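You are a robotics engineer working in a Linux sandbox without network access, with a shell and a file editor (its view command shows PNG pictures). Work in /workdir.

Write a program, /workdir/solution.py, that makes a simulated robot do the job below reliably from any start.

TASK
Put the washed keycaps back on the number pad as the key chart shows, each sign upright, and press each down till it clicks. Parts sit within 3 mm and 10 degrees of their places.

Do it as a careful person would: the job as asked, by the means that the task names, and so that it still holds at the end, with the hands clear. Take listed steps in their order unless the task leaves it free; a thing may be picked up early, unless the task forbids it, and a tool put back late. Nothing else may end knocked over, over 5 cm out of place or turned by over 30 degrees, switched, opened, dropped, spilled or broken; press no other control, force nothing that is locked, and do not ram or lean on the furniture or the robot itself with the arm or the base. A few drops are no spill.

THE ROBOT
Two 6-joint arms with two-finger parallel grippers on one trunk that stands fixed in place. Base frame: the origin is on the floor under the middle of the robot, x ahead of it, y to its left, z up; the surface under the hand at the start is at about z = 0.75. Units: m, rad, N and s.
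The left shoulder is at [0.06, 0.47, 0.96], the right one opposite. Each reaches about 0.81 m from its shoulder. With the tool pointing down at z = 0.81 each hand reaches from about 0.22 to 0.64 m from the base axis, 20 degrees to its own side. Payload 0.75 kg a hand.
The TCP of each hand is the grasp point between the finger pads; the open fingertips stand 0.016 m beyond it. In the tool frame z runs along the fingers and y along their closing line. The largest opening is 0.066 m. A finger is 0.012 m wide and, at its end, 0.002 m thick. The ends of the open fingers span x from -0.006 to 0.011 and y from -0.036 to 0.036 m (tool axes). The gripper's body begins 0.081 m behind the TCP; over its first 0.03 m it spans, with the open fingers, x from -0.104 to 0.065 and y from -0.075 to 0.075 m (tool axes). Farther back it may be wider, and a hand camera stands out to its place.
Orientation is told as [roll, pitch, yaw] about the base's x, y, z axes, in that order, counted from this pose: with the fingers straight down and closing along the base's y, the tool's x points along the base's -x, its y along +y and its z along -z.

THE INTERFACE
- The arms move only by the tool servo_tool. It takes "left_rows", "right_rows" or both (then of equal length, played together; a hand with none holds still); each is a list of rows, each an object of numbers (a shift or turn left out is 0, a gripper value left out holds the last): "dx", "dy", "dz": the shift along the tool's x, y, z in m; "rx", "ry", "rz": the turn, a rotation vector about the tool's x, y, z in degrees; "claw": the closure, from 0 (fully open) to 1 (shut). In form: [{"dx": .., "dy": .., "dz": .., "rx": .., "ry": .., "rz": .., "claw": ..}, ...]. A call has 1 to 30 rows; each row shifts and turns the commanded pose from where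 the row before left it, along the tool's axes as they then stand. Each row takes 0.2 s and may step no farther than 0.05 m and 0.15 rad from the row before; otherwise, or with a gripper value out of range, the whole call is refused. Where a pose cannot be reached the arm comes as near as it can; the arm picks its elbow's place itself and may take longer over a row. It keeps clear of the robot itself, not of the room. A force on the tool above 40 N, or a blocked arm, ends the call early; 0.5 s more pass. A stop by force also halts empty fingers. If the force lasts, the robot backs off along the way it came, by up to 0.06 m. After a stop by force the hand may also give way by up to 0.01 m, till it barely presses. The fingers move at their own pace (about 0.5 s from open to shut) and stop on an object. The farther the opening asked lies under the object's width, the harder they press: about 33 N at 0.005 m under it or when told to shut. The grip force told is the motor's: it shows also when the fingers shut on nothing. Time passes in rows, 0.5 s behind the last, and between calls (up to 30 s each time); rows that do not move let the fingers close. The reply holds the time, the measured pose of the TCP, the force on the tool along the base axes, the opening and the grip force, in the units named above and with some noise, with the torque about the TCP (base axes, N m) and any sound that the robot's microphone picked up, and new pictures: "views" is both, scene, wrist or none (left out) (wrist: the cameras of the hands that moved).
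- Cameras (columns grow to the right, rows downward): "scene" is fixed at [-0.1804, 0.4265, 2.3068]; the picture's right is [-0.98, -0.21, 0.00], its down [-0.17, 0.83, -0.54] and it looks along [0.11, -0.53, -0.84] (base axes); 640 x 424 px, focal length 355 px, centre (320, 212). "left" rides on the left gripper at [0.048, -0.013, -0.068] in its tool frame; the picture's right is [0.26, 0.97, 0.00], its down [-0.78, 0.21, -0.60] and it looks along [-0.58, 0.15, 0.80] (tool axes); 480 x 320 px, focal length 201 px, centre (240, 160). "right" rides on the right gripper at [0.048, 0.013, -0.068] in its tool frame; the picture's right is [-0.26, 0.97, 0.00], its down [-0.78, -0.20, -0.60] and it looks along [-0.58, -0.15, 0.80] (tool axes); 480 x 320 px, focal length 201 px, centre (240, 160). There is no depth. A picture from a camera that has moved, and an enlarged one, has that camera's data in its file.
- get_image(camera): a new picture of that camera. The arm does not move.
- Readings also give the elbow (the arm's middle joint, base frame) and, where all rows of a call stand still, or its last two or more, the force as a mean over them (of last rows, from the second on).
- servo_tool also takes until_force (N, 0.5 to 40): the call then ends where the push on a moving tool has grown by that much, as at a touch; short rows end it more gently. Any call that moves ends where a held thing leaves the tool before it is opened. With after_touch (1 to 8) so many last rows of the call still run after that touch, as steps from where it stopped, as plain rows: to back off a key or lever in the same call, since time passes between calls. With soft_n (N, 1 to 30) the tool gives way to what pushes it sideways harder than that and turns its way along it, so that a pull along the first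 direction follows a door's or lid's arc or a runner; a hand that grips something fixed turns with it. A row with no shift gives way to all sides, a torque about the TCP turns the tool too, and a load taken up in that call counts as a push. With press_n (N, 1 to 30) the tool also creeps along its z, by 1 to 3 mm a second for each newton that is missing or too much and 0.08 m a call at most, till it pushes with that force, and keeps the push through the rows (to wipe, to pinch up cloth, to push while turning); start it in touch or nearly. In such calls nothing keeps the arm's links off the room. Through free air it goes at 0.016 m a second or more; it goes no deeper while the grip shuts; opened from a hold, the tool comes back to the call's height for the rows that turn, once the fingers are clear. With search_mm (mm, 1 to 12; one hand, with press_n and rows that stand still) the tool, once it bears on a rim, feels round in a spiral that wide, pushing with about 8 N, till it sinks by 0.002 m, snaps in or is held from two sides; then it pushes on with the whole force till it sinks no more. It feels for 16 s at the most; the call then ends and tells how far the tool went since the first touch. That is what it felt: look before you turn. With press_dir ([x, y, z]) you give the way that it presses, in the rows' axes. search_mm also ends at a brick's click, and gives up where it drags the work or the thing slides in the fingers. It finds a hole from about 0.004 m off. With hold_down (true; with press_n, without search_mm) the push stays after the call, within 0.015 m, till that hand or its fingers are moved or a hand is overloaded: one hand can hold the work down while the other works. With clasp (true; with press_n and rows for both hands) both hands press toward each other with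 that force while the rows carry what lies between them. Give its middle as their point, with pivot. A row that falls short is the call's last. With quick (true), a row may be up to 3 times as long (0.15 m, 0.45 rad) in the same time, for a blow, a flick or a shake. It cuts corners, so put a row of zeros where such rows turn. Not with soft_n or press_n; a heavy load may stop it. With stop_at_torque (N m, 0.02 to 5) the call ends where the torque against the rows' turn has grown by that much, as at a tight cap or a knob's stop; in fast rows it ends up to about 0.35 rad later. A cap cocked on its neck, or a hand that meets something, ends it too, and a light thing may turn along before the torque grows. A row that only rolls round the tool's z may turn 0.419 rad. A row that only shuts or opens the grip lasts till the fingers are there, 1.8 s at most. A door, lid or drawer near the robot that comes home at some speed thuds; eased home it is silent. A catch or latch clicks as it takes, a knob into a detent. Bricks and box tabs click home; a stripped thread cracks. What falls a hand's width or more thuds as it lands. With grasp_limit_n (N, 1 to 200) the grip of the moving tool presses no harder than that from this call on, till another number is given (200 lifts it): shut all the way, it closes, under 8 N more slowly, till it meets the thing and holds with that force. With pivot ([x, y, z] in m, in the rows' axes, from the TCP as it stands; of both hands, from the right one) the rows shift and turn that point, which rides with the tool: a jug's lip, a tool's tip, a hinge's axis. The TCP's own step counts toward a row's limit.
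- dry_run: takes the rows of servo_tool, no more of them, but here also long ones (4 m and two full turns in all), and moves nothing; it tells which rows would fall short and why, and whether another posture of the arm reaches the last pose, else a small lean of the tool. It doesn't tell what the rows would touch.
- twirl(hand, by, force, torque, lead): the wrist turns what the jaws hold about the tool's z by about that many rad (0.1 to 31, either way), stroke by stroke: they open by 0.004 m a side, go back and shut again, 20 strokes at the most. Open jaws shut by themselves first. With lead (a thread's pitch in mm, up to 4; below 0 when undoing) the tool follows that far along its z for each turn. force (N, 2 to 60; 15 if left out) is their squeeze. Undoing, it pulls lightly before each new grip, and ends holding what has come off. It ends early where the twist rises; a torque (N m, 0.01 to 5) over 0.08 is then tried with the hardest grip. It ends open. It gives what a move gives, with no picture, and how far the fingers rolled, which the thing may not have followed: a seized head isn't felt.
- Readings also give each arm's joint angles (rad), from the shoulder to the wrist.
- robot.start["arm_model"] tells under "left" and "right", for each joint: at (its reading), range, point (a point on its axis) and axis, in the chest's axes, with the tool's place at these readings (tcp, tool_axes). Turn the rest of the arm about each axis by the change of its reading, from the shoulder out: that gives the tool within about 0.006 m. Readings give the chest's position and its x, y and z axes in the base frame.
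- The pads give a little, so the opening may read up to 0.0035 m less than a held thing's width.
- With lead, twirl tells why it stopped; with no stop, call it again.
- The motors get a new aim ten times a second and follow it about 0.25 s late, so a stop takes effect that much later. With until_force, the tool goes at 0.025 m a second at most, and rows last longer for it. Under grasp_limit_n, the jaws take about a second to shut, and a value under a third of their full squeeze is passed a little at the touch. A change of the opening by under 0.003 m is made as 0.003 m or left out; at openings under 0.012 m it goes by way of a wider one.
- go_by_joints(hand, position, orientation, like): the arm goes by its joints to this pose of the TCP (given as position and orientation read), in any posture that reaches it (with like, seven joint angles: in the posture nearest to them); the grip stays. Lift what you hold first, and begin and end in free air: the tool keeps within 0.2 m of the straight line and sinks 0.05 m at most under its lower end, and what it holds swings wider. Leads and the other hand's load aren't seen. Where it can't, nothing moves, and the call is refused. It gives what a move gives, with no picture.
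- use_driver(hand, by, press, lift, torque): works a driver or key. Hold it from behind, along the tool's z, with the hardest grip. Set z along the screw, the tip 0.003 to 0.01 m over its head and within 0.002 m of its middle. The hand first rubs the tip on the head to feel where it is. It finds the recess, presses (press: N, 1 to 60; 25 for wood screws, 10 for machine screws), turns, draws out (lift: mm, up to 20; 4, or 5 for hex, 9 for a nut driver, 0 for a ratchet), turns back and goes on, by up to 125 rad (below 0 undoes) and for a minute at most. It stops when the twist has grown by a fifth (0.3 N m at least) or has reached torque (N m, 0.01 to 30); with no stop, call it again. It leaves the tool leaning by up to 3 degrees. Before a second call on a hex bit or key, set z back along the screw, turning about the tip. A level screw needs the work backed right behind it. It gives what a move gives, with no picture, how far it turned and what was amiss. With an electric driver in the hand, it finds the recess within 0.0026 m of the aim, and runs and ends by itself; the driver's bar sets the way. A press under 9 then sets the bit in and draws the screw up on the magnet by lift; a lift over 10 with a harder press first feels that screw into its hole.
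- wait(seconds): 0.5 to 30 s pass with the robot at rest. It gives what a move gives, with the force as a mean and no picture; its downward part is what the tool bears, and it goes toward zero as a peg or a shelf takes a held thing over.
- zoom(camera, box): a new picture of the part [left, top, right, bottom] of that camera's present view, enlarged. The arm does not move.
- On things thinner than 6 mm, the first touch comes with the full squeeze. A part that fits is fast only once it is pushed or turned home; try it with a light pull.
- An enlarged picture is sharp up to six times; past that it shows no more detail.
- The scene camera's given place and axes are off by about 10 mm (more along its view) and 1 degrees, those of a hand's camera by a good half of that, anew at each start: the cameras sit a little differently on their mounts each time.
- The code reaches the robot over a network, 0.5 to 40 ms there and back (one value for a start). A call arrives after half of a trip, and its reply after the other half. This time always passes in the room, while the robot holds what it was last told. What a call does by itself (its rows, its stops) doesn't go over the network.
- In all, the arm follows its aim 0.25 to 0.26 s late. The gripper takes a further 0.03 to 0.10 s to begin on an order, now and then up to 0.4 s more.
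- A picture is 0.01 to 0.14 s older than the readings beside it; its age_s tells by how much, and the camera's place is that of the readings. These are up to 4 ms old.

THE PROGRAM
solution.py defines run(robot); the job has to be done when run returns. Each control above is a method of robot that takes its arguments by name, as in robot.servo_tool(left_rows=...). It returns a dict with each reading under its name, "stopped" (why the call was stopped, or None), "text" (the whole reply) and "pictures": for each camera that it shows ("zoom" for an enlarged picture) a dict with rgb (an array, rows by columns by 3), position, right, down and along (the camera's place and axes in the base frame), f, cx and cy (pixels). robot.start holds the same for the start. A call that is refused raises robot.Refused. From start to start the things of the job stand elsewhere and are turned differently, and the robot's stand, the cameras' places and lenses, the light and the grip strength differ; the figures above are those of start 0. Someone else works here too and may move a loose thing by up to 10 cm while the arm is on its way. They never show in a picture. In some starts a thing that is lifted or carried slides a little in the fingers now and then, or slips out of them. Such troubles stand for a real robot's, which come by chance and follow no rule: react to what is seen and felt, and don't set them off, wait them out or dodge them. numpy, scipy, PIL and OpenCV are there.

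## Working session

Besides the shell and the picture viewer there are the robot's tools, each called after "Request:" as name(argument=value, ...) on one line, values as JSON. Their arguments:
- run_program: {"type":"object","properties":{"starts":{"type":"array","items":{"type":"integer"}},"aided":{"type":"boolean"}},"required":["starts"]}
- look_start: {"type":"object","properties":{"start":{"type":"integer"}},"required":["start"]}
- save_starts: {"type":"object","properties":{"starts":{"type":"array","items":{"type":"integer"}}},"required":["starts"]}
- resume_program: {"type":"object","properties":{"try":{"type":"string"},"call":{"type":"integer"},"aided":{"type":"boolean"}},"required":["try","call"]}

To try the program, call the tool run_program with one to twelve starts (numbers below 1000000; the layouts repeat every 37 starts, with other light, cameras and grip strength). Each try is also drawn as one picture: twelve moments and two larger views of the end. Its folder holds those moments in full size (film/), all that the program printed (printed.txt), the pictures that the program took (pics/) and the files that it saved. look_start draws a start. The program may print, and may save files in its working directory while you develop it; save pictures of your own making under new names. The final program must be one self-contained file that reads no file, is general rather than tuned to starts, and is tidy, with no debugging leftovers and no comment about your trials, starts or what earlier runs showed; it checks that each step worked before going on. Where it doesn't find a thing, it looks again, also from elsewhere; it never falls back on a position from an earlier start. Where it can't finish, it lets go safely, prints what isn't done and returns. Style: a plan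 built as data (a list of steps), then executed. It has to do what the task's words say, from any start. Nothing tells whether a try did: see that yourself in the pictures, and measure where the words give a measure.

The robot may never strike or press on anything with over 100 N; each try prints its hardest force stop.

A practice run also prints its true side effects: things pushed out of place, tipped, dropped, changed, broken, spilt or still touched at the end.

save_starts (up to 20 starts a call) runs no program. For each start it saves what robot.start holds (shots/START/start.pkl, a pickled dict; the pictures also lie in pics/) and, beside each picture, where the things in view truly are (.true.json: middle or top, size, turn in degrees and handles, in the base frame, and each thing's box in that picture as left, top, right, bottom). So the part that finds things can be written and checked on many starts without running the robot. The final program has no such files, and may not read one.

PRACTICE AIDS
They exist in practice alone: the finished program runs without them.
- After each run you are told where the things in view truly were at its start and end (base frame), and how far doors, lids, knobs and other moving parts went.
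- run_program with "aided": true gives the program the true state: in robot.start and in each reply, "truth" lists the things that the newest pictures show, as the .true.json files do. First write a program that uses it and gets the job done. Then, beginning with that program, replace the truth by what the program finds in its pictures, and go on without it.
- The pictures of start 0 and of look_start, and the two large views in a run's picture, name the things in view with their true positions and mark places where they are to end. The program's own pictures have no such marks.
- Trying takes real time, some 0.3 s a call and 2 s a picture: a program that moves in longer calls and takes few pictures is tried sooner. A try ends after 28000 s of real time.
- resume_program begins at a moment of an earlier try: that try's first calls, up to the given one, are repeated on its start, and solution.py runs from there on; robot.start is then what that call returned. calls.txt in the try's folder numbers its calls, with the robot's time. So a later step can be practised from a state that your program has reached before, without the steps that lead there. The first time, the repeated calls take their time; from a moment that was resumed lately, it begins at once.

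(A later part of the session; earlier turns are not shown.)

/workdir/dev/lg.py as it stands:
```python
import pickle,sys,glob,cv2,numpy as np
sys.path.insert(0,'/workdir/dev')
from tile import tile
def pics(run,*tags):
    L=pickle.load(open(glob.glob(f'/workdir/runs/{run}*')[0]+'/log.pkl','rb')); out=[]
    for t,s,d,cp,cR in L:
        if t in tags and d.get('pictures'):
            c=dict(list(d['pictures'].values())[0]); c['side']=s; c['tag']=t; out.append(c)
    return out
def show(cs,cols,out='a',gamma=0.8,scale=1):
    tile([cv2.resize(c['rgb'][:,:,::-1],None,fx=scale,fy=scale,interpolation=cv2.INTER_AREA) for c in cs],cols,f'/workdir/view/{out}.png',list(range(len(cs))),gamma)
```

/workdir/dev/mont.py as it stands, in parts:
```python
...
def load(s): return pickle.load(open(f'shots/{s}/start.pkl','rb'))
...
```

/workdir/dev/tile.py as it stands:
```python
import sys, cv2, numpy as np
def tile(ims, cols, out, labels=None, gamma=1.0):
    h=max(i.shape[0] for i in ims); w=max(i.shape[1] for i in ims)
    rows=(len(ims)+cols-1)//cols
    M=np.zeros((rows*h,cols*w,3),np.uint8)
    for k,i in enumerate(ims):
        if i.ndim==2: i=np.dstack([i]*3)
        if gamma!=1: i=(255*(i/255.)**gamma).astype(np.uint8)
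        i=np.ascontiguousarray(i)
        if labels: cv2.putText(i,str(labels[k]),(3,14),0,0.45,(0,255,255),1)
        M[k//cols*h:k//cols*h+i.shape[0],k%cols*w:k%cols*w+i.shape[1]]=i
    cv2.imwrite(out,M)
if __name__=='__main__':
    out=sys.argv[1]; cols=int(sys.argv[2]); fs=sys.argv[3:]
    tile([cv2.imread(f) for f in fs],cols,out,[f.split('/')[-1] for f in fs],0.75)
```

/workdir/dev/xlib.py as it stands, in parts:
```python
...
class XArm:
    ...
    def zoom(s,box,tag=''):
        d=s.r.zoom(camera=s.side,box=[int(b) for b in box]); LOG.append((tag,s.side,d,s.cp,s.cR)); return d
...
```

```bash
cd /workdir; mkdir -p src
cat > dev/mksigns.py <<'E'
import pickle,textwrap
P=pickle.load(open('dev/polys.pkl','rb'))
out=['# Outlines of the signs on a cap\'s top, as "x,y" corners in tenths of a millimetre from its middle;','# "|" parts one outline from the next.','SIGNS = {']
for n in ['0','1','2','3','4','5','6','7','8','9','+','-','x','/','NUM','DEL','ENT']:
    s=' | '.join(' '.join(f'{x},{y}' for x,y in p) for p in P[n])
    L=textwrap.wrap(s,100,break_on_hyphens=False); pad=' '*(len(n)+8)
    out+= [(f'    "{n}": ' if i==0 else pad)+'"'+l+(' "' if i<len(L)-1 else '",') for i,l in enumerate(L)]
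out.append('}')
open('src/p1_signs.py','w').write('\n'.join(out)+'\n\n')
E
python3 dev/mksigns.py
cat > src/p0_head.py <<'E'
"""Put the washed keycaps back on the number pad as the key chart shows."""
import functools
import itertools
import math

import cv2
import numpy as np
from scipy.optimize import least_squares
from scipy.spatial.transform import Rotation

MM = 0.001
DEG = math.pi / 180
UP = np.array([0.0, 0.0, 1.0])

# The arms: shoulders, link lengths and the hand's tool frame when it points straight down.
SHOULDER = {"left": np.array([0.06, 0.47, 0.96]), "right": np.array([0.06, -0.47, 0.96])}
UPPER_ARM, ELBOW_BEND = math.hypot(0.05955, 0.3), math.atan2(0.05955, 0.3)
FOREARM, HAND = 0.3, 0.1998
TOOL_DOWN = np.diag([-1.0, 1.0, -1.0])
FINGERTIP = 16 * MM
FULL_OPENING = 66 * MM

# The things. A cap's frame lies in the middle of its top, with y toward the top of its sign.
# The pad's frame lies in the middle of its stems, with y toward the top row.
BOARD_Z = 0.756
CAP_WIDTH, CAP_HEIGHT, PITCH = 22 * MM, 16 * MM, 33 * MM
PAD_Z = BOARD_Z + 20.8 * MM
STEM_TOP, SEATED_TOP = 4.2 * MM, 13 * MM
PAD_OUTLINE = np.array([[-75, -90], [75, -90], [75, 106], [-75, 106]]) * MM
CELLS = [(column, row) for row in range(4) for column in range(3)] + [(3, 0), (3, 1.5), (3, 3.5), (0.5, 4), (2, 4)]
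STEMS = np.array([[(column - 1.5) * PITCH, (2 - row) * PITCH, 0.0] for column, row in CELLS])
LONG_CAPS = {"0": (1, 0), "+": (0, 1), "ENT": (0, 1)}

E
cat > src/p2_geom.py <<'E'

# ---------------------------------------------------------------- geometry

def frame(position=(0, 0, 0), rotation=None):
    pose = np.eye(4)
    pose[:3, 3] = position
    if rotation is not None:
        pose[:3, :3] = rotation
    return pose


def turn(vector):
    return Rotation.from_rotvec(np.array(vector, float)).as_matrix()


def turn_of(rotation):
    return Rotation.from_matrix(rotation).as_rotvec()


def about_y(angle):
    c, s = math.cos(angle), math.sin(angle)
    return np.array([[c, 0, s], [0, 1, 0], [-s, 0, c]])


def about_z(angle):
    c, s = math.cos(angle), math.sin(angle)
    return np.array([[c, -s, 0], [s, c, 0], [0, 0, 1]])


def nudge(step):
    return frame(step[:3], turn(step[3:]))


def inverse(pose):
    return frame(-pose[:3, :3].T @ pose[:3, 3], pose[:3, :3].T)


def carry(pose, points):
    return np.asarray(points) @ pose[:3, :3].T + pose[:3, 3]


def level(x, y, z, yaw):
    return frame((x, y, z), about_z(yaw))


def yaw_of(pose):
    return math.atan2(pose[1, 0] - pose[0, 1], pose[0, 0] + pose[1, 1])


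def wrap(angle):
    return (angle + math.pi) % (2 * math.pi) - math.pi


def raised(pose, height):
    return frame(UP * height) @ pose


def length(vector):
    return float(np.linalg.norm(vector))


def tool_pose(side, joints):
    """The TCP's pose at these joint angles (waist and rolls counted as on the right arm)."""
    waist = about_z(joints[0])
    forearm = waist @ about_y(joints[1] + joints[2])
    tool = forearm @ about_z(joints[3]) @ about_y(joints[4]) @ about_z(joints[5])
    elbow = SHOULDER[side] + (waist @ about_y(joints[1] + ELBOW_BEND))[:, 2] * UPPER_ARM
    return frame(elbow + forearm[:, 2] * FOREARM + tool[:, 2] * HAND, tool)


def stretch(side, pose):
    """The distance from the shoulder to the wrist with the TCP at this pose."""
    return length(pose[:3, 3] - HAND * pose[:3, 2] - SHOULDER[side])


def joints_for(side, pose):
    """The elbow-up joint angles for a pose of the TCP; the arm points at a pose that is out of reach."""
    wrist = pose[:3, 3] - HAND * pose[:3, 2] - SHOULDER[side]
    span = min(max(length(wrist), 0.05), UPPER_ARM + FOREARM - 1e-6)
    waist = math.atan2(wrist[1], wrist[0])
    slope = math.atan2(length(wrist[:2]), wrist[2])
    upper = slope - math.acos((UPPER_ARM ** 2 + span ** 2 - FOREARM ** 2) / (2 * UPPER_ARM * span))
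    lower = slope + math.acos((FOREARM ** 2 + span ** 2 - UPPER_ARM ** 2) / (2 * FOREARM * span))
    hand = (about_z(waist) @ about_y(lower)).T @ pose[:3, :3]
    return np.array([waist, upper - ELBOW_BEND, lower - upper + ELBOW_BEND, math.atan2(hand[1, 2], hand[0, 2]),
                     math.acos(np.clip(hand[2, 2], -1, 1)), math.atan2(hand[2, 1], -hand[2, 0])])


def half_size(sign):
    return (CAP_WIDTH + PITCH * np.array(LONG_CAPS.get(sign, (0, 0)))) / 2


def box_corners(half, low, high):
    return np.array([[a * half[0], b * half[1], z] for z in (low, high)
                     for a, b in ((-1, -1), (1, -1), (1, 1), (-1, 1))])

E
cat > src/p3_vision.py <<'E'

# ---------------------------------------------------------------- pictures

class Picture:
    """A picture with its camera's pose in the base frame."""

    def __init__(self, data, pose):
        self.rgb = np.asarray(data["rgb"], np.float32)
        self.grey = self.rgb.mean(axis=2)
        self.size = np.array(self.grey.shape[::-1])
        self.focal = data["f"]
        self.centre = np.array([data["cx"], data["cy"]]) - 0.5
        self.pose = pose

    def project(self, points):
        local = carry(inverse(self.pose), points)
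        return local[..., :2] / np.maximum(local[..., 2:], 1e-3) * self.focal + self.centre

    def shows(self, points, margin=0):
        pixels = self.project(points)
        return np.all((pixels >= margin) & (pixels <= self.size - 1 - margin), axis=-1)

    def rays(self, pixels):
        flat = (np.asarray(pixels, float) - self.centre) / self.focal
        return np.concatenate([flat, np.ones_like(flat[..., :1])], axis=-1) @ self.pose[:3, :3].T

    def at_height(self, pixels, z):
        rays = self.rays(pixels)
        return self.pose[:3, 3] + rays * (z - self.pose[2, 3]) / np.minimum(rays[..., 2:], -1e-3)

    def pixel_size(self, point):
        return max(float((point - self.pose[:3, 3]) @ self.pose[:3, 2]), 1e-3) / self.focal

    def area_of(self, corners):
        return cv2.contourArea(cv2.convexHull(self.project(corners).astype(np.float32)))

    def flatten(self, pose, half, step, image=None):
        """The square of the pose's xy plane around its origin as seen from straight above; rows follow y."""
        count = round(half / step)
        local = inverse(self.pose) @ pose @ frame((-count * step, -count * step, 0))
        lens = np.array([[self.focal, 0, self.centre[0]], [0, self.focal, self.centre[1]], [0, 0, 1]])
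        warp = lens @ (local[:3, [0, 1, 3]] * (step, step, 1))
        return cv2.warpPerspective(self.grey if image is None else image, warp, (2 * count + 1,) * 2,
                                   flags=cv2.INTER_LINEAR | cv2.WARP_INVERSE_MAP)

    @functools.cached_property
    def colours(self):
        """How orange and how blue each pixel is, beyond the colour cast of the grey things."""
        red, green, blue = cv2.split(cv2.GaussianBlur(self.rgb, (0, 0), 0.6))
        warm, cold = (red - green) / (red + green + 20), (blue - red) / (blue + red + 20)
        plain = (np.abs(warm) < 0.12) & (cold < 0.1) & (green > 35) & (red < 245)
        if plain.sum() < 300:
            return warm, cold
        return warm - np.median(warm[plain]), cold - np.median(cold[plain])


def blobs(mask):
    """The pieces of a mask: their labels, and for each its label, box, area and middle."""
    count, labels, stats, middles = cv2.connectedComponentsWithStats(mask.astype(np.uint8))
    return labels, [(i, stats[i, :4], stats[i, 4], middles[i]) for i in range(1, count)]


def correlation(a, b):
    a, b = a - a.mean(), b - b.mean()
    return float((a * b).sum() / max(math.sqrt((a * a).sum() * (b * b).sum()), 1e-9))


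# ---------------------------------------------------------------- signs

FACE = 9.6 * MM
UNDERLINE = "-71.9,-85 71.9,-85 71.9,-73.8 -71.9,-73.8"


@functools.lru_cache(maxsize=None)
def fine_face(sign):
    outlines = [np.array([corner.split(",") for corner in outline.split()], float)
                for outline in SIGNS[sign].split("|") + [UNDERLINE]]
    face = np.ones((1001, 1001), np.uint8)
    cv2.fillPoly(face, [np.round(outline * 4 + 500).astype(np.int32) for outline in outlines], 0)
    return cv2.GaussianBlur(face.astype(np.float32), (0, 0), 2)[::4, ::4]


@functools.lru_cache(maxsize=1024)
def face_of(sign, step, blur):
    """The top of a cap as `Picture.flatten` gives it; step and blur are in tenths of a millimetre."""
    count = round(FACE / (step * MM / 10))
    picks = 125 + step * np.arange(-count, count + 1)
    return cv2.GaussianBlur(fine_face(sign), (0, 0), blur)[np.ix_(picks, picks)]


def camera_blur(picture, pose):
    return int(np.clip(round(0.7 * picture.pixel_size(pose[:3, 3]) / (MM / 10)), 1, 12))


def fit_sign(picture, sign, guess, tilt_slack=2 * DEG, blurs=(4, 2, 1)):
    """Refine a cap's pose till its sign lies on the picture; gives the pose and the likeness (up to 1)."""
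    step = 0.2 * MM
    face = face_of(sign, 2, camera_blur(picture, guess))
    ticks = (np.arange(len(face)) - len(face) // 2) * step
    x, y = (grid[::2, ::2].ravel() for grid in np.meshgrid(ticks, ticks))
    firmness = np.diag(1 / np.array([0.03, 0.03, 0.03, tilt_slack, tilt_slack, 1]) ** 2)
    pose = guess
    for blur in blurs:
        wanted = cv2.GaussianBlur(face, (0, 0), blur)[::2, ::2].ravel()
        weights = np.ones_like(wanted)
        for _ in range(6):
            patch = cv2.GaussianBlur(picture.flatten(pose, FACE, step), (0, 0), blur)
            along_y, along_x = (slope[::2, ::2].ravel() for slope in np.gradient(patch, step))
            seen = patch[::2, ::2].ravel()
            for _ in range(2):
                contrast, ink = np.polyfit(wanted, seen, 1, w=np.sqrt(weights))
                if contrast < 8:
                    return guess, 0.0
                errors = (seen - ink) / contrast - wanted
                weights = 1 / (1 + (errors / 0.2) ** 2) ** 2
            eye = inverse(pose) @ picture.pose[:, 3]
            along_z = (along_x * (x - eye[0]) + along_y * (y - eye[1])) / eye[2]
            slopes = np.column_stack([along_x, along_y, along_z, along_z * y, -along_z * x,
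                                      along_y * x - along_x * y]) / contrast
            drift = inverse(guess) @ pose
            drift = np.concatenate([drift[:3, 3], turn_of(drift[:3, :3])])
            weighted = slopes.T * weights * 4
            change = -np.linalg.solve(weighted @ slopes + firmness, weighted @ errors + firmness @ drift)
            pose = pose @ nudge(change)
            if length(change[:3]) < 0.02 * MM and length(change[3:]) < 0.1 * DEG:
                break
    return pose, correlation(picture.flatten(pose, FACE, step), face)


def match_sign(picture, sign, guess, reach):
    """Slide a sign over the picture within the guess's plane; gives the best pose and its likeness."""
    step = 0.4 * MM
    face = face_of(sign, 4, max(camera_blur(picture, guess), 2))
    scores = cv2.matchTemplate(picture.flatten(guess, FACE + reach, step), face, cv2.TM_CCOEFF_NORMED)
    row, column = np.unravel_index(np.argmax(scores[1:-1, 1:-1]), np.array(scores.shape) - 2)
    shift = []
    for index, (a, b, c) in ((column, scores[row + 1, column:column + 3]), (row, scores[row:row + 3, column + 1])):
        between = np.clip((a - c) / min(2 * (a - 2 * b + c), -1e-6), -1, 1)
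        shift.append((index + 1 + between - len(scores) // 2) * step)
    return guess @ frame((*shift, 0)), float(scores[row + 1, column + 1])


def read_sign(picture, point, reach, signs=tuple(SIGNS)):
    """Read the sign on a level cap whose top lies near the point; gives the sign and the cap's pose, or None."""
    step = 0.8 * MM
    soft = cv2.GaussianBlur(picture.grey, (0, 0), max(0.6 * MM / picture.pixel_size(point), 0.3))
    trials = []
    for yaw in np.arange(0, 360, 8) * DEG:
        plane = level(*point, yaw)
        patch = picture.flatten(plane, FACE + reach, step, soft)
        for sign in signs:
            scores = cv2.matchTemplate(patch, face_of(sign, 8, 7), cv2.TM_CCOEFF_NORMED)
            _, score, _, place = cv2.minMaxLoc(scores)
            trials.append((score, sign, plane, (np.array(place) - len(scores) // 2) * step))
    starts = {}
    for score, sign, plane, shift in sorted(trials, key=lambda trial: -trial[0]):
        if len(starts) < 5 and score > 0.45:
            starts.setdefault(sign, plane @ frame((*shift, 0)))
    fits = sorted(((*fit_sign(picture, sign, start), sign) for sign, start in starts.items()), key=lambda fit: -fit[1])
    if not fits or fits[0][1] < 0.87:
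        return None
    pose, score, sign = fits[0]
    rivals = [other for place, other, _ in fits[1:] if length(place[:3, 3] - pose[:3, 3]) < 10 * MM]
    return None if rivals and 1 - rivals[0] < 1.4 * (1 - score) else (sign, pose)


# ---------------------------------------------------------------- the pad

def stem_marks(picture):
    """The middles of the orange patches that are as large as a whole stem."""
    marks = []
    for _, box, area, middle in blobs((picture.colours[0] > 0.12) & (picture.grey > 12))[1]:
        if area >= 5 and min(box[:2]) > 0 and np.all(box[:2] + box[2:] < picture.size):
            stem = picture.at_height(middle, PAD_Z) + box_corners((2.8 * MM,) * 2, -3.2 * MM, 3.6 * MM)
            if 0.6 < area / max(picture.area_of(stem), 1e-6) < 1.7:
                marks.append(middle)
    return np.array(marks).reshape(-1, 2)


def solve_pose(picture, points, pixels, guess, tilt_slack, shift_slack=0.02):
    """The pose near the guess that puts the points on the pixels."""
    slack = np.array([shift_slack] * 3 + [tilt_slack] * 2 + [10 * DEG])

    def errors(step):
        return np.concatenate([(picture.project(carry(guess @ nudge(step), points)) - pixels).ravel(),
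                               0.3 * step / slack])

    step = least_squares(errors, np.zeros(6), x_scale=[MM] * 3 + [DEG] * 3, loss="soft_l1", f_scale=0.5).x
    return guess @ nudge(step)


def seat_of(pad, cell):
    return pad @ frame(STEMS[cell] + UP * SEATED_TOP)


def fit_pad(picture, guess, seated, tilt_slack=2 * DEG):
    """Refine the pad's pose from its bare stems and the signs of its seated caps (cell: sign).

    Gives the pose and the cells that bear it out, or None.
    """
    marks = stem_marks(picture)
    bare = [cell for cell in range(len(CELLS)) if cell not in seated]
    pad, used = guess, []
    for reach in (13 * MM, 4 * MM, 2 * MM):
        found = {}
        for cell, sign in seated.items():
            if picture.shows(carry(seat_of(pad, cell), box_corners((FACE, FACE), 0, 0))).all():
                pose, score = match_sign(picture, sign, seat_of(pad, cell), reach)
                if score > 0.8:
                    found[cell] = picture.project(pose[:3, 3])
        for cell in bare if len(marks) else ():
            stem = carry(pad, STEMS[cell])
            gaps = np.linalg.norm(picture.at_height(marks, stem[2]) - stem, axis=1)
            if gaps.min() < reach:
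                found[cell] = marks[gaps.argmin()]
        if len(found) < 2:
            return None
        cells, pixels = list(found), np.array(list(found.values()))
        points = STEMS[cells] + np.outer([cell in seated for cell in cells], UP * SEATED_TOP)
        start = pad
        pad = solve_pose(picture, points, pixels, guess, tilt_slack)
        gaps = np.linalg.norm(picture.project(carry(pad, points)) - pixels, axis=1)
        used = [cell for cell, gap in zip(cells, gaps) if gap < 1.5]
    return (pad, used) if len(used) >= 2 else None


def find_bare_pad(picture):
    """The pad's pose from the pattern of its stems alone, or None."""
    spots = picture.at_height(stem_marks(picture), PAD_Z)[:, :2] @ (1, 1j)
    stems = STEMS[:, :2] @ (1, 1j)
    pairs = [(a, b) for a, b in itertools.permutations(stems, 2) if abs(abs(a - b) - 2 * PITCH) < MM]
    best, most = None, 0
    for p, q in itertools.combinations(spots, 2):
        for a, b in pairs if abs(abs(p - q) - 2 * PITCH) < 10 * MM else ():
            spin = (q - p) / (b - a)
            gaps = np.abs((p + (stems - a) * spin)[:, None] - spots).min(axis=1)
            score = np.clip(1 - (gaps / (11 * MM)) ** 2, 0, 1).sum()
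            if score > most:
                origin = p - a * spin
                best, most = level(origin.real, origin.imag, PAD_Z, np.angle(spin)), score
    fit = None if best is None else fit_pad(picture, best, {}, 5 * DEG)
    return fit[0] if fit and len(fit[1]) >= 14 else None

E
cat > dev/build.sh <<'E'
#!/bin/bash
cd /workdir; cat src/p*.py "$@" > solution.py
E
chmod +x dev/build.sh
cat > dev/lib.py <<'E'
import glob,pickle,json,time,sys
sys.path.insert(0,'/workdir'); sys.path.insert(0,'/workdir/dev')
exec(''.join(open(f).read() for f in sorted(glob.glob('/workdir/src/p*.py'))))
from lg import pics,show
from tile import tile
np.set_printoptions(precision=4,suppress=True,linewidth=160)
def rawpic(c): return Picture(c,frame(c['position'],Rotation.from_matrix(np.array([c['right'],c['down'],c['along']]).T).as_matrix()))
def dpose(A,B):
    D=inverse(A)@B; return np.round(np.r_[D[:3,3]*1e3,turn_of(D[:3,:3])/DEG],2)
def truth(s):
    t={}
    for c in ['scene','left','right']:
        for x in json.load(open(f'/workdir/shots/{s}/pics/000_{c}.true.json'))['things']: t[tuple(x['centre'])]=x
    return list(t.values())
E
cat > dev/t1.py <<'E'
from lib import *
cv=pickle.load(open('dev/capviews.pkl','rb'))
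for n,(c,T) in cv.items():
    p=rawpic(c); W=p.pose@T; t=time.time()
    pt=p.at_height(p.project(W[:3,3]),.772)+[.004,-.003,0]
    r=read_sign(p,pt,12*MM); t=time.time()-t
    P,s=fit_sign(p,r[0],r[1],10*DEG)
    print(n,r[0],round(s,3),dpose(W,r[1]),dpose(W,P),round(t,2))
ok=0
for s in range(37):
    d=pickle.load(open(f'shots/{s}/start.pkl','rb')); tp=[x for x in truth(s) if x['name']=='number pad'][0]
    T=level(*tp['centre'][:2],PAD_Z,tp['yaw']*DEG)@frame((0,-.008,0))
    for side in('left','right'):
        p=rawpic(d['pictures'][side]); P=find_bare_pad(p)
        if P is not None: print(s,side,len(stem_marks(p)),dpose(T,P))
E
python3 dev/t1.py
```

```text
2 2 0.993 [-0.12  0.96 -1.51  1.6   1.14  0.46] [ 0.06 -0.25  0.42 -0.15  0.88  0.44] 0.24
6 6 0.996 [ 0.02 -0.01  0.02  0.21  1.26 -0.11] [ 0.14 -0.04  0.23 -0.08  0.38 -0.11] 0.06
1 1 0.989 [-0.47 -1.3  -2.36 -2.54  0.49 -0.  ] [ 0.35  0.93  1.73  1.54  0.59 -0.19] 0.08
ENT ENT 0.989 [ 0.08 -0.29 -0.51 -0.47 -0.39  0.11] [ 0.01 -0.08 -0.11  0.07 -0.21  0.09] 0.08
3 3 0.992 [-0.04 -0.88 -1.5  -1.56 -0.11  0.04] [-0.   -0.01 -0.03 -0.21  0.09 -0.05] 0.07
/ / 0.991 [ 0.1   2.09 -3.39  3.08  0.06 -0.05] [ 0.09  1.77 -2.88  2.61 -0.07 -0.05] 0.08
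DEL DEL 0.985 [-0.08 -0.03 -0.16 -0.93  0.32  0.11] [ 0.23  0.19  0.48 -0.33 -0.53  0.17] 0.08
8 8 0.988 [-0.1   0.37 -0.62  1.03  0.56  0.11] [ 0.24 -0.75  1.33 -0.79  0.49  0.2 ] 0.08
9 9 0.988 [-0.16 -0.22  0.51 -0.4  -2.58 -0.56] [-0.1  -0.13  0.32  0.03 -0.61 -0.06] 0.07
7 7 0.988 [-0.26 -0.38  0.81 -1.05 -2.15 -0.41] [-0.03 -0.04  0.05 -0.24  0.17  0.12] 0.07
+ + 0.985 [-0.04  0.1  -0.1   0.05 -1.97 -1.04] [ 0.01  0.08 -0.09  0.09 -0.31 -0.01] 0.08
0 0 0.992 [-0.28 -0.31  0.58 -0.76 -1.3  -0.45] [-0.05 -0.04  0.08  0.16  0.15  0.05] 0.07
5 5 0.983 [-0.05 -0.06  0.11  0.14 -2.92 -1.06] [-0.08 -0.35  0.61 -0.4  -0.65 -0.41] 0.07
NUM NUM 0.976 [ 0.16  0.29 -0.69  0.36 -1.64 -0.45] [ 0.02  0.05 -0.12  0.27 -0.08 -0.09] 0.08
x x 0.99 [-0.1  -0.11  0.19 -0.81 -2.48 -0.8 ] [ 0.04  0.02 -0.12 -0.24 -0.54 -0.19] 0.07
4 4 0.987 [ 0.06  0.15 -0.34  0.08 -2.19 -0.45] [ 0.09  0.19 -0.39  0.45 -0.19 -0.04] 0.08
- - 0.983 [-0.03 -0.15  0.31 -0.28 -3.76 -1.57] [-0.02 -0.1   0.21 -0.13 -0.52 -0.35] 0.07
6 right 15 [-6.27 -3.12  8.28  1.26 -0.21 -1.2 ]
8 right 15 [ 0.88 -2.01  1.79 -0.18 -1.43  3.94]
9 left 16 [ -4.06  20.19 -10.94  -1.47   0.1    1.92]
11 right 17 [-18.49   4.49  -8.56   1.47   2.76   2.35]
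18 left 15 [ 9.66 -4.33 11.55 -2.36 -2.94  2.27]
18 right 14 [ -0.94 -14.52  -7.51  -3.8    0.97   1.07]
19 left 18 [-4.36  0.63  4.42 -0.96 -0.04  0.76]
23 left 16 [-1.   -6.02 -3.49 -0.84  2.06 -4.02]
29 left 16 [  0.38  15.79 -12.19   2.04   1.47  -1.5 ]
34 right 14 [ 1.72  4.51 11.96  0.96 -0.7  -1.09]
36 right 14 [-9.09 -9.16  4.44 -1.    1.13  0.3 ]
```

```bash
cd /workdir; cat > dev/t2.py <<'E'
from lib import *
L=pickle.load(open('runs/006_start0/log.pkl','rb')); last={}; obs={}
for t,s,d,cp,cR in L:
    if s+'_position' in d: last[s]=d
    if t=='tipz':
        e=last[s]; tool=frame(e[s+'_position'],Rotation.from_euler('xyz',e[s+'_orientation']).as_matrix()@TOOL_DOWN)
        p=rawpic(d['pictures']['zoom']); p.pose=inverse(tool)@p.pose
        m=(cv2.GaussianBlur(p.rgb[...,2],(0,0),.7)<115).astype(np.uint8)
        cn=max(cv2.findContours(m,0,1)[0],key=cv2.contourArea); a=cv2.approxPolyDP(cn,1.5,True)[:,0]
        a=a[(a.min(1)>2)&(a[:,0]<477)&(a[:,1]<317)]; w=e[s+'_gripper_width']
        r=p.rays(a); o=p.pose[:3,3]; P=o+r*((.016-o[2])/r[:,2:])
        print(s,w,o,[tuple(int(v) for v in q) for q in a]); print('    on z=16:',np.round(P[:,:2]*1e3,1).tolist())
E
python3 dev/t2.py
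```

```text
right 0.0661 [ 0.0472  0.0126 -0.0671] [(234, 115), (231, 114), (217, 118), (277, 192)]
    on z=16: [[7.0, -33.9], [7.1, -34.1], [7.1, -35.6], [-2.5, -33.9]]
right 0.0661 [ 0.0472  0.0126 -0.0671] [(202, 114), (208, 210), (222, 109)]
    on z=16: [[7.0, 31.0], [-2.5, 30.9], [7.1, 32.7]]
right 0.0258 [ 0.0473  0.0125 -0.067 ] [(220, 113), (204, 117), (253, 217), (257, 207), (260, 209), (260, 214), (260, 184), (260, 195), (258, 197), (254, 192)]
    on z=16: [[7.2, -14.3], [7.2, -15.9], [-4.8, -15.3], [-3.7, -14.5], [-4.0, -14.3], [-4.6, -14.5], [-1.2, -13.3], [-2.5, -13.8], [-2.6, -14.0], [-2.0, -14.2]]
right 0.0258 [ 0.0473  0.0125 -0.067 ] [(214, 112), (233, 201), (229, 108)]
    on z=16: [[7.3, 11.3], [-2.2, 11.2], [7.3, 12.6]]
left 0.0661 [ 0.0473 -0.0123 -0.0683] [(247, 68), (235, 65), (221, 65), (245, 168)]
    on z=16: [[10.8, -33.9], [10.8, -34.9], [10.5, -36.0], [1.5, -33.6]]
left 0.0661 [ 0.0473 -0.0123 -0.0683] [(220, 69), (179, 149), (391, 159), (392, 156), (375, 151), (270, 91), (279, 78), (268, 88), (264, 88), (235, 72)]
    on z=16: [[10.9, 28.7], [1.7, 28.7], [6.0, 49.8], [6.3, 49.7], [6.4, 47.8], [10.0, 34.4], [11.5, 34.6], [10.2, 34.1], [10.1, 33.7], [11.0, 30.3]]
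left 0.0258 [ 0.0474 -0.0127 -0.0681] [(268, 74), (232, 110), (229, 109), (229, 98), (234, 67), (223, 63), (209, 64), (217, 165), (222, 161), (226, 164), (226, 168)]
    on z=16: [[11.1, -12.2], [6.9, -14.7], [7.0, -14.9], [8.0, -15.1], [11.0, -15.2], [11.1, -16.2], [10.7, -17.4], [1.1, -15.0], [1.7, -14.7], [1.4, -14.3], [1.0, -14.2]]
left 0.0258 [ 0.0474 -0.0127 -0.0681] [(224, 69), (193, 153), (473, 221), (426, 189), (462, 126), (439, 148), (431, 165), (423, 173), (422, 179), (415, 182), (240, 71)]
    on z=16: [[10.8, 9.3], [1.7, 9.4], [1.3, 39.3], [3.6, 33.0], [11.0, 33.1], [8.2, 32.1], [6.3, 32.2], [5.2, 31.9], [4.6, 32.1], [4.1, 31.6], [11.0, 10.8]]
```

```bash
cd /workdir; cat > src/p4_arm.py <<'E'

# ---------------------------------------------------------------- an arm

class Arm:
    """One arm with its hand camera. Poses are where the hand truly is, as far as the camera has shown it."""

    def __init__(self, robot, side):
        self.robot, self.side = robot, side
        self.bias = np.zeros(6)  # the true joint angles less the read ones
        # Friction leaves each joint this far off its aim, after it has turned up and after it has turned down.
        self.lag = np.array([[-3, -11, -9, -4, -4, -5], [3, 30, 8, 4, 8, 5]]) / 1000
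        self.take(robot.start)
        self.aim = self.read_pose
        self.drawn_mount = inverse(self.read_pose) @ self.camera_pose(robot.start["pictures"][side])
        self.mount = self.drawn_mount

    @staticmethod
    def camera_pose(data):
        axes = np.array([data["right"], data["down"], data["along"]]).T
        return frame(data["position"], Rotation.from_matrix(axes).as_matrix())

    def take(self, reply):
        self.reply = reply
        rotation = Rotation.from_euler("xyz", reply[f"{self.side}_orientation"]).as_matrix() @ TOOL_DOWN
        self.read_pose = frame(reply[f"{self.side}_position"], rotation)
        self.read_joints = joints_for(self.side, self.read_pose)
        self.opening = reply[f"{self.side}_gripper_width"]

    @property
    def pose(self):
        return tool_pose(self.side, self.read_joints + self.bias)

    def picture_from(self, data):
        joints = joints_for(self.side, self.camera_pose(data) @ inverse(self.drawn_mount))
        tool = tool_pose(self.side, joints + self.bias)
        picture = Picture(data, tool @ self.mount)
        picture.tool, picture.joints = tool, joints
        return picture

    def look(self, point=None, zoom=1):
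        """A new picture: the whole view, or the part around a point, enlarged."""
        if point is None:
            return self.picture_from(self.robot.get_image(camera=self.side)["pictures"][self.side])
        whole = Picture(self.robot.start["pictures"][self.side], self.pose @ self.mount)
        half = np.round(whole.size / zoom / 2)
        middle = np.clip(np.round(whole.project(point)), half, whole.size - half)
        box = [int(edge) for edge in (*(middle - half), *(middle + half))]
        return self.picture_from(self.robot.zoom(camera=self.side, box=box)["pictures"]["zoom"])

    def servo(self, rows, **options):
        """Play rows; tells whether they all ran."""
        self.take(self.robot.servo_tool(**{f"{self.side}_rows": rows}, **options))
        whole = not self.reply["stopped"] and "short by" not in self.reply["text"]
        if not whole:
            self.aim = self.read_pose
        return whole

    def play(self, aims, opening=None, **options):
        """Lead the motors' aim through these joint angles; tells whether it got through."""
        rows, poses, pose = [], [], self.aim
        for joints in aims:
            goal = tool_pose(self.side, joints)
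            shift, spin = goal[:3, 3] - pose[:3, 3], turn_of(pose[:3, :3].T @ goal[:3, :3])
            count = max(1, math.ceil(length(shift) / 0.048), math.ceil(length(spin) / 0.145))
            for _ in range(count):
                step = np.concatenate([pose[:3, :3].T @ shift, spin]) / count
                values = (*step[:3], *np.degrees(step[3:]))
                rows.append(dict(zip(("dx", "dy", "dz", "rx", "ry", "rz"), map(float, values))))
                pose = pose @ nudge(step)
                poses.append(pose)
        if opening is not None:
            rows[0]["claw"] = float(1 - opening / FULL_OPENING)
        for first in range(0, len(rows), 30):
            self.aim = poses[first:first + 30][-1]
            if not self.servo(rows[first:first + 30], **options):
                return False
        return True

    def move(self, goal, stride=0.03, opening=None, **options):
        """Move straight to a pose, aiming each joint beyond its place by what friction will hold it back."""
        start, first = self.pose, self.read_joints
        last = joints_for(self.side, goal) - self.bias
        count = max(1, math.ceil(length(goal[:3, 3] - start[:3, 3]) / stride),
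                    math.ceil(np.abs(last - first).max() / 0.12))
        slack = first - joints_for(self.side, self.aim)
        way, anchor, aims = np.zeros(6), first, []
        for share in np.arange(1, count + 1) / count:
            joints = first + share * (last - first)
            straight = frame(start[:3, 3] + share * (goal[:3, 3] - start[:3, 3]),
                             tool_pose(self.side, joints + self.bias)[:3, :3])
            if stretch(self.side, straight) < 0.6:
                joints = joints + wrap(joints_for(self.side, straight) - self.bias - joints)
            turning = np.abs(joints - anchor) > 0.0012
            way = np.where(turning, np.sign(joints - anchor), way)
            anchor = np.where(turning, joints, anchor)
            slack = np.where(way > 0, self.lag[0], np.where(way < 0, self.lag[1], slack))
            aims += [joints - slack] if aims else [first - slack, joints - slack]
        if not self.play(aims + aims[-1:], opening, **options):
            return False
        found = np.clip(self.read_joints - aims[-1], -0.06, 0.06)
        for row, turned in enumerate((way > 0, way < 0)):
            self.lag[row] += 0.6 * turned * (found - self.lag[row])
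        return True

    def grip(self, opening, **options):
        self.servo([{"claw": float(1 - opening / FULL_OPENING)}], **options)

    def rest(self, seconds=0.5):
        self.take(self.robot.wait(seconds=seconds))

    def fingertip_shift(self):
        """By how much the open fingertips lie off their drawn place as the camera sees them, or None."""
        picture = self.look(carry(self.pose, (5 * MM, 0, FINGERTIP)), 2)
        picture.pose = self.drawn_mount
        step, half = 0.1 * MM, 17 * MM
        ticks = np.arange(-170, 171) * step
        x, y = np.meshgrid(ticks, ticks)
        corners = np.array([[4.8 * MM, hand * self.opening / 2, FINGERTIP] for hand in (-1, 1)])
        seen = []
        for corner, hand in zip(corners, (-1, 1)):
            patch = cv2.GaussianBlur(picture.flatten(frame(corner), half, step, picture.rgb[..., 2]), (0, 0), 1.5)
            dark, bright = np.percentile(patch[x < -8 * MM], 10), np.median(patch[hand * y - x < -18 * MM])
            labels, pieces = blobs(patch < (dark + bright) / 2 + 0.08 * (bright - dark))
            if not pieces or bright - dark < 30:
                return None
            finger = labels == max(pieces, key=lambda piece: piece[2])[0]
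            tip = np.argmax(np.where(finger, x - hand * y, -1))
            seen.append(corner + (x.flat[tip], y.flat[tip], 0))
        pixels = picture.project(seen)
        fit = least_squares(lambda shift: (picture.project(corners + shift) - pixels).ravel(), np.zeros(3), x_scale=MM)
        return fit.x if np.abs(fit.fun).max() < 2.5 and length(fit.x) < 20 * MM else None

    def learn_bias(self, pictures, pads):
        """Set the joints' bias so that the pad, as these pictures found it, lies level on the board."""
        sights = [(picture.joints, inverse(picture.tool) @ pad) for picture, pad in zip(pictures, pads)]

        def errors(bias):
            poses = [tool_pose(self.side, joints + bias) @ pad for joints, pad in sights]
            return np.concatenate([bias / (2 * DEG)] + [(*pose[:2, 2] / (0.3 * DEG), (pose[2, 3] - PAD_Z) / MM)
                                                        for pose in poses])

        self.bias = least_squares(errors, self.bias).x

E
cat > dev/xcommon.py <<'E'

import pickle
np.set_printoptions(precision=2, suppress=True, linewidth=170)
LOG=[]
class Spy:
    def __init__(s,r): s._r=r; s.start=r.start; s.Refused=r.Refused; s.tag=''
    def __getattr__(s,n):
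        def f(**k):
            d=getattr(s._r,n)(**k); LOG.append((s.tag,n,d,k,None)); return d
        return f
def dump(): pickle.dump(LOG,open('log.pkl','wb'))
def dpose(A,B):
    D=inverse(A)@B; return np.round(np.r_[D[:3,3]*1e3,turn_of(D[:3,:3])/DEG],1)
def down(x,y,z,yaw=0): return frame((x,y,z),about_z(yaw)@TOOL_DOWN)
def extra(d):
    skip=('clock','left_','right_','chest','right joints','left joints')
    return ' | '.join(l for l in d['text'].split('\n') if not l.startswith(skip))
def say(a,tag):
    print(tag,'z',round(a.pose[2,3]*1e3,1),'F',a.reply[a.side+'_ft_force'],'w',round(a.opening*1e3,1),'e',np.round(1e3*(a.read_joints-joints_for(a.side,a.aim))),extra(a.reply))
def calibrate(a,spots):
    P=[];Q=[];S=[]
    for x,y,z,yaw in spots:
        a.move(down(x,y,z,yaw)); s=a.fingertip_shift(); p=a.look(); q=find_bare_pad(p)
        print('tips',None if s is None else s*1e3,'pad',q is not None)
        if s is not None: S.append(s)
        if q is not None: P.append(p);Q.append(q)
    sh=frame(-np.median(S,0)); a.mount=sh@a.drawn_mount
    Q=[p.tool@sh@inverse(p.tool)@q for p,q in zip(P,Q)]
    a.learn_bias(P,Q); print('bias',a.bias/DEG)
    pads=[tool_pose(a.side,p.joints+a.bias)@inverse(p.tool)@q for p,q in zip(P,Q)]
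    for q in pads: print('pad',q[:3,3]*1e3,q[:2,2]/DEG,yaw_of(q)/DEG)
    return pads[-1]
def grip_on(cap,k,depth=.008,tilt=0):
    return cap@frame((0,0,-depth),about_z(k*math.pi/2)@TOOL_DOWN@about_y(tilt))@frame((0,0,-FINGERTIP))
E
cat > dev/x4.py <<'E'
def run(robot):
  robot=Spy(robot)
  try:
    a=Arm(robot,'right'); b=Arm(robot,'left')
    b.move(down(.3,.4,1.0))
    pad=calibrate(a,[(.38,-.2,.92,.6),(.45,-.14,.87,.4),(.42,-.08,.9,0)])
    seated={}
    for xy,cell,mode in [((.449,-.227),16,0),((.495,-.299),11,1),((.384,-.294),14,2)]:
        robot.tag='read'
        az=math.atan2(xy[1]+.47,xy[0]-.06)
        a.move(down(*xy,.86,az),opening=.066); a.move(down(*xy,.83,az))
        pt=np.array([*xy,.772]); sign,cap=read_sign(a.look(pt,2.5),pt,.02); print(sign,cap[:3,3]*1e3,yaw_of(cap)/DEG)
        ks=[k for k in range(4) if sign not in LONG_CAPS or k%2==1]
        k=min(ks,key=lambda k:max(abs(joints_for('right',grip_on(c,k))[5]) for c in (cap,seat_of(pad,cell))))
        robot.tag='pick'
        for h in (.03,.013):
            g=grip_on(level(*cap[:3,3],yaw_of(cap)),k); a.move(raised(g,h),opening=.04); print(' err',dpose(raised(g,h),a.pose))
            p=a.look(cap[:3,3],3); cap,_=match_sign(p,sign,cap,.01); cap,s=fit_sign(p,sign,level(*cap[:3,3],yaw_of(cap)),1*DEG); print(' cap',cap[:3,3]*1e3,round(s,3))
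        g=grip_on(level(*cap[:3,3],yaw_of(cap)),k); a.move(g,stride=.006); print(' err',dpose(g,a.pose))
        a.grip(0); say(a,'shut'); a.look(cap[:3,3],3)
        a.move(raised(a.pose,.05)); robot.tag='held'
        held=inverse(g)@cap; p=a.look((a.pose@held)[:3,3],3); c,_=match_sign(p,sign,p.tool@held,.006); c,s=fit_sign(p,sign,c,5*DEG)
        print(' held',dpose(inverse(grip_on(np.eye(4),k)),inverse(p.tool)@c),round(s,3)); held=inverse(p.tool)@c
        robot.tag='hover'
        def goal(h): return pad@frame(STEMS[cell]+UP*(STEM_TOP+CAP_HEIGHT+h))@inverse(held)
        a.move(raised(goal(0),.04))
        for h in (.025,.012,.003,.003,.003):
            a.move(goal(h),stride=.01); p=a.look(); f=fit_pad(p,pad,seated,2*DEG)
            if f: pad=f[0]
            e=dpose(pad@frame(STEMS[cell]+UP*(STEM_TOP+CAP_HEIGHT)),p.tool@held)
            print(' hover',h,len(f[1]) if f else None,'pad',pad[:3,3]*1e3,'rel',e)
            if h<.005 and length(e[:2])<.8: break
        robot.tag='press'
        def state(tag):
            say(a,tag); p=a.look(); f=fit_pad(p,pad,{**seated},2*DEG); z=a.look((a.pose@held)[:3,3],3); c,s=fit_sign(z,sign,z.tool@held,5*DEG)
            if f: print('    rel',dpose(f[0]@frame(STEMS[cell]),c),round(s,2),'slip',dpose(held,inverse(z.tool)@c),'pad',f[0][:3,3]*1e3)
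        if mode==0:
            for h in (0,-.004,-.008,-.013,-.02,-.03,-.04):
                u=joints_for('right',goal(h))-a.bias; sl=np.where(u>a.read_joints,a.lag[0],a.lag[1]) if h==0 else sl
                a.play([u-sl]*2); state(f'h{h}')
        elif mode==1:
            for n in (6,12,20,28):
                a.servo([{}]*6,press_n=n); state(f'press{n}')
        else:
            a.servo([{}]*6,press_n=20,search_mm=4); state('search')
        robot.tag='release'
        a.grip(.027); say(a,'open')
        a.servo([{'dz':-.01}]*6); say(a,'up')
        u=a.read_pose; r=robot.go_by_joints(hand='right',position=[float(v) for v in u[:3,3]+[0,0,.01]],orientation=a.reply['right_orientation']); a.aim=raised(u,.01); a.take(r); say(a,'sync')
        a.move(down(.45,-.12,.85,.3),opening=.066); p=a.look(); f=fit_pad(p,pad,seated); pad=f[0]
        z=a.look(seat_of(pad,cell)[:3,3],4); c,s=match_sign(z,sign,seat_of(pad,cell),.01); c,s=fit_sign(z,sign,c,1*DEG); print('final',dpose(pad@frame(STEMS[cell]),c),round(s,3))
  finally: dump()
E
dev/build.sh dev/xcommon.py dev/x4.py
```

```text
(no output)
```

Request:
run_program(starts=[0], aided=true)

```text
start 0: the program ran to its end; ended at 120 s after 133 calls; force stops 1, the hardest at 46 N; side effects: kp d3 is still touched; picture: runs/007_start0/film.png
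truly, at the start (base frame, m): number pad middle [0.545, -0.06, 0.768], turned -90.0 degrees; keycap middle [0.422, 0.178, 0.764], turned -92.0 degrees; keycap middle [0.602, -0.281, 0.764], turned -84.0 degrees; keycap middle [0.426, 0.256, 0.764], turned -70.0 degrees; keycap middle [0.601, 0.263, 0.764], turned -85.0 degrees; keycap middle [0.509, 0.095, 0.764], turned -89.0 degrees; keycap middle [0.528, -0.175, 0.764], turned -92.0 degrees; keycap middle [0.425, 0.09, 0.764], turned -100.0 degrees; long keycap middle [0.606, 0.092, 0.764], turned -108.0 degrees; keycap middle [0.511, 0.266, 0.764], turned -82.0 degrees; keycap middle [0.513, 0.179, 0.764], turned -110.0 degrees; keycap middle [0.347, -0.363, 0.764], turned 113.0 degrees; keycap middle [0.608, -0.382, 0.764], turned -106.0 degrees; keycap middle [0.495, -0.299, 0.764], turned 98.0 degrees; long keycap middle [0.384, -0.294, 0.764], turned 85.0 degrees; long keycap middle [0.604, 0.171, 0.764], turned -71.0 degrees
truly, at the end (base frame, m): number pad middle [0.54, -0.061, 0.768], turned -91.0 degrees; keycap middle [0.422, 0.178, 0.764], turned -92.0 degrees; keycap middle [0.602, -0.281, 0.764], turned -84.0 degrees; keycap middle [0.426, 0.257, 0.764], turned -70.0 degrees; keycap middle [0.601, 0.264, 0.764], turned -86.0 degrees; keycap middle [0.509, 0.096, 0.764], turned -89.0 degrees; keycap middle [0.528, -0.175, 0.764], turned -92.0 degrees; keycap middle [0.425, 0.09, 0.764], turned -100.0 degrees; long keycap middle [0.606, 0.092, 0.764], turned -108.0 degrees; keycap middle [0.511, 0.266, 0.764], turned -82.0 degrees; keycap middle [0.513, 0.179, 0.764], turned -110.0 degrees; keycap middle [0.608, -0.382, 0.764], turned -106.0 degrees; keycap middle [0.434, -0.166, 0.837],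 turned 120.0 degrees; long keycap middle [0.482, -0.11, 0.783], turned -91.0 degrees; long keycap middle [0.603, 0.171, 0.764], turned -71.0 degrees; keycap middle [0.466, -0.076, 0.782], turned -91.0 degrees
. -106.   -4.] stops so far: 1, the hardest at 46 N
    rel [ 14.5 -10.4  22.2  -2.5  -0.4   0.8] 0.89 slip [ 0.4 -0.1  0.7 -1.6  0.6  1.2] pad [547.36 -58.12 776.99]
press28 z 805.1 F [13.1, 4.1, 29.2] w 21.3 e [ -19. -153.  255.  -17. -143.   -9.] stops so far: 1, the hardest at 46 N
    rel [ 14.2 -10.2  22.2  -1.9  -0.2   1. ] 0.89 slip [ 0.4 -0.2  0.7 -1.4  0.5  1.3] pad [547.44 -58.14 777.01]
open z 805.3 F [-9.8, -16.7, 22.3] w 27.0 e [ -21. -148.  242.  -18. -144.   -7.] stops so far: 1, the hardest at 46 N
up z 806.5 F [10.5, 5.0, 2.1] w 28.1 e [0. 0. 0. 0. 0. 0.] right hand out of reach, approached as far as the arm can: row 5 (row 5: joint 2 at its end (1 is at the shoulder); short by 0.01 m and 0.0 rad) | stops so far: 1, the hardest at 46 N
sync z 805.6 F [6.3, 3.6, 0.1] w 27.7 e [ -3. -12.  62.  -5. -43.  -3.] stops so far: 1, the hardest at 46 N
final [-2.7 -9.8 13.   0.   0.   0. ] 0.0
ENT [ 397.63 -293.23  772.26] 85.58244053178315
 err [-11.6   7.6  -0.2  -0.8  -0.9  -0.3]
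 cap [ 398.27 -295.56  772.5 ] 0.985
 err [ 2.3 -0.8  3.5  0.2  0.5  0.4]
 cap [ 398.16 -295.33  772.14] 0.982
 err [ 1.  -0.5  1.2  0.1  0.2  0.4]
shut z 778.5 F [4.0, 1.4, 3.0] w 21.3 e [ 1. -0.  6. -1. -6.  8.] stops so far: 1, the hardest at 46 N
 held [-0.1 -0.2  2.9  1.2  0.3  0. ] 0.946
 hover 0.025 6 pad [538.59 -62.63 777.  ] rel [-0.8  3.9 19.3 -0.9  0.2  0.2]
 hover 0.012 6 pad [538.44 -61.87 775.84] rel [ 1.1  0.3 10.4  0.4 -0.1 -0.6]
 hover 0.003 6 pad [538.92 -62.29 776.63] rel [-2.9  3.6 10.1  0.7  0.8  0.1]
 hover 0.003 6 pad [538.66 -62.79 776.48] rel [-2.7  3.3  9.1  0.4  0.9 -0.4]
 hover 0.003 5 pad [538.67 -62.51 776.38] rel [ 1.3  4.   6.2  0.8  0.2 -0.1]
search z 796.1 F [-4.7, -3.3, 1.8] w 21.3 e [0. 0. 0. 0. 0. 0.] the right tool went since the first touch: [-0.0034, 0.0012, -0.0117] | heard: snap | stops so far: 1, the hardest at 46 N | stopped in row 6 (right hand): it sank and bears again, or is held from two sides; the commanded pose is now the measured one
    rel [ 0.7  1.3 16.3  1.1 -1.6  0.2] 0.87 slip [ 0.3  1.   1.6  1.3 -0.7  0.2] pad [538.68 -62.12 776.44]
open z 796.3 F [-0.3, -0.9, 1.6] w 27.0 e [-2. -1.  2. -0. -1.  4.] heard: pop | stops so far: 1, the hardest at 46 N
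up z 838.5 F [-0.9, -1.9, -5.7] w 27.0 e [   1.  -22. -101.   -0.  158.    4.] stops so far: 1, the hardest at 46 N
sync z 839.4 F [-14.0, -10.5, 0.0] w 27.0 e [-1.  9. 14.  0. -5.  0.] stops so far: 1, the hardest at 46 N
final [-0.1  0.9 13.7 -0.4  0.4  0.1] 0.975
```

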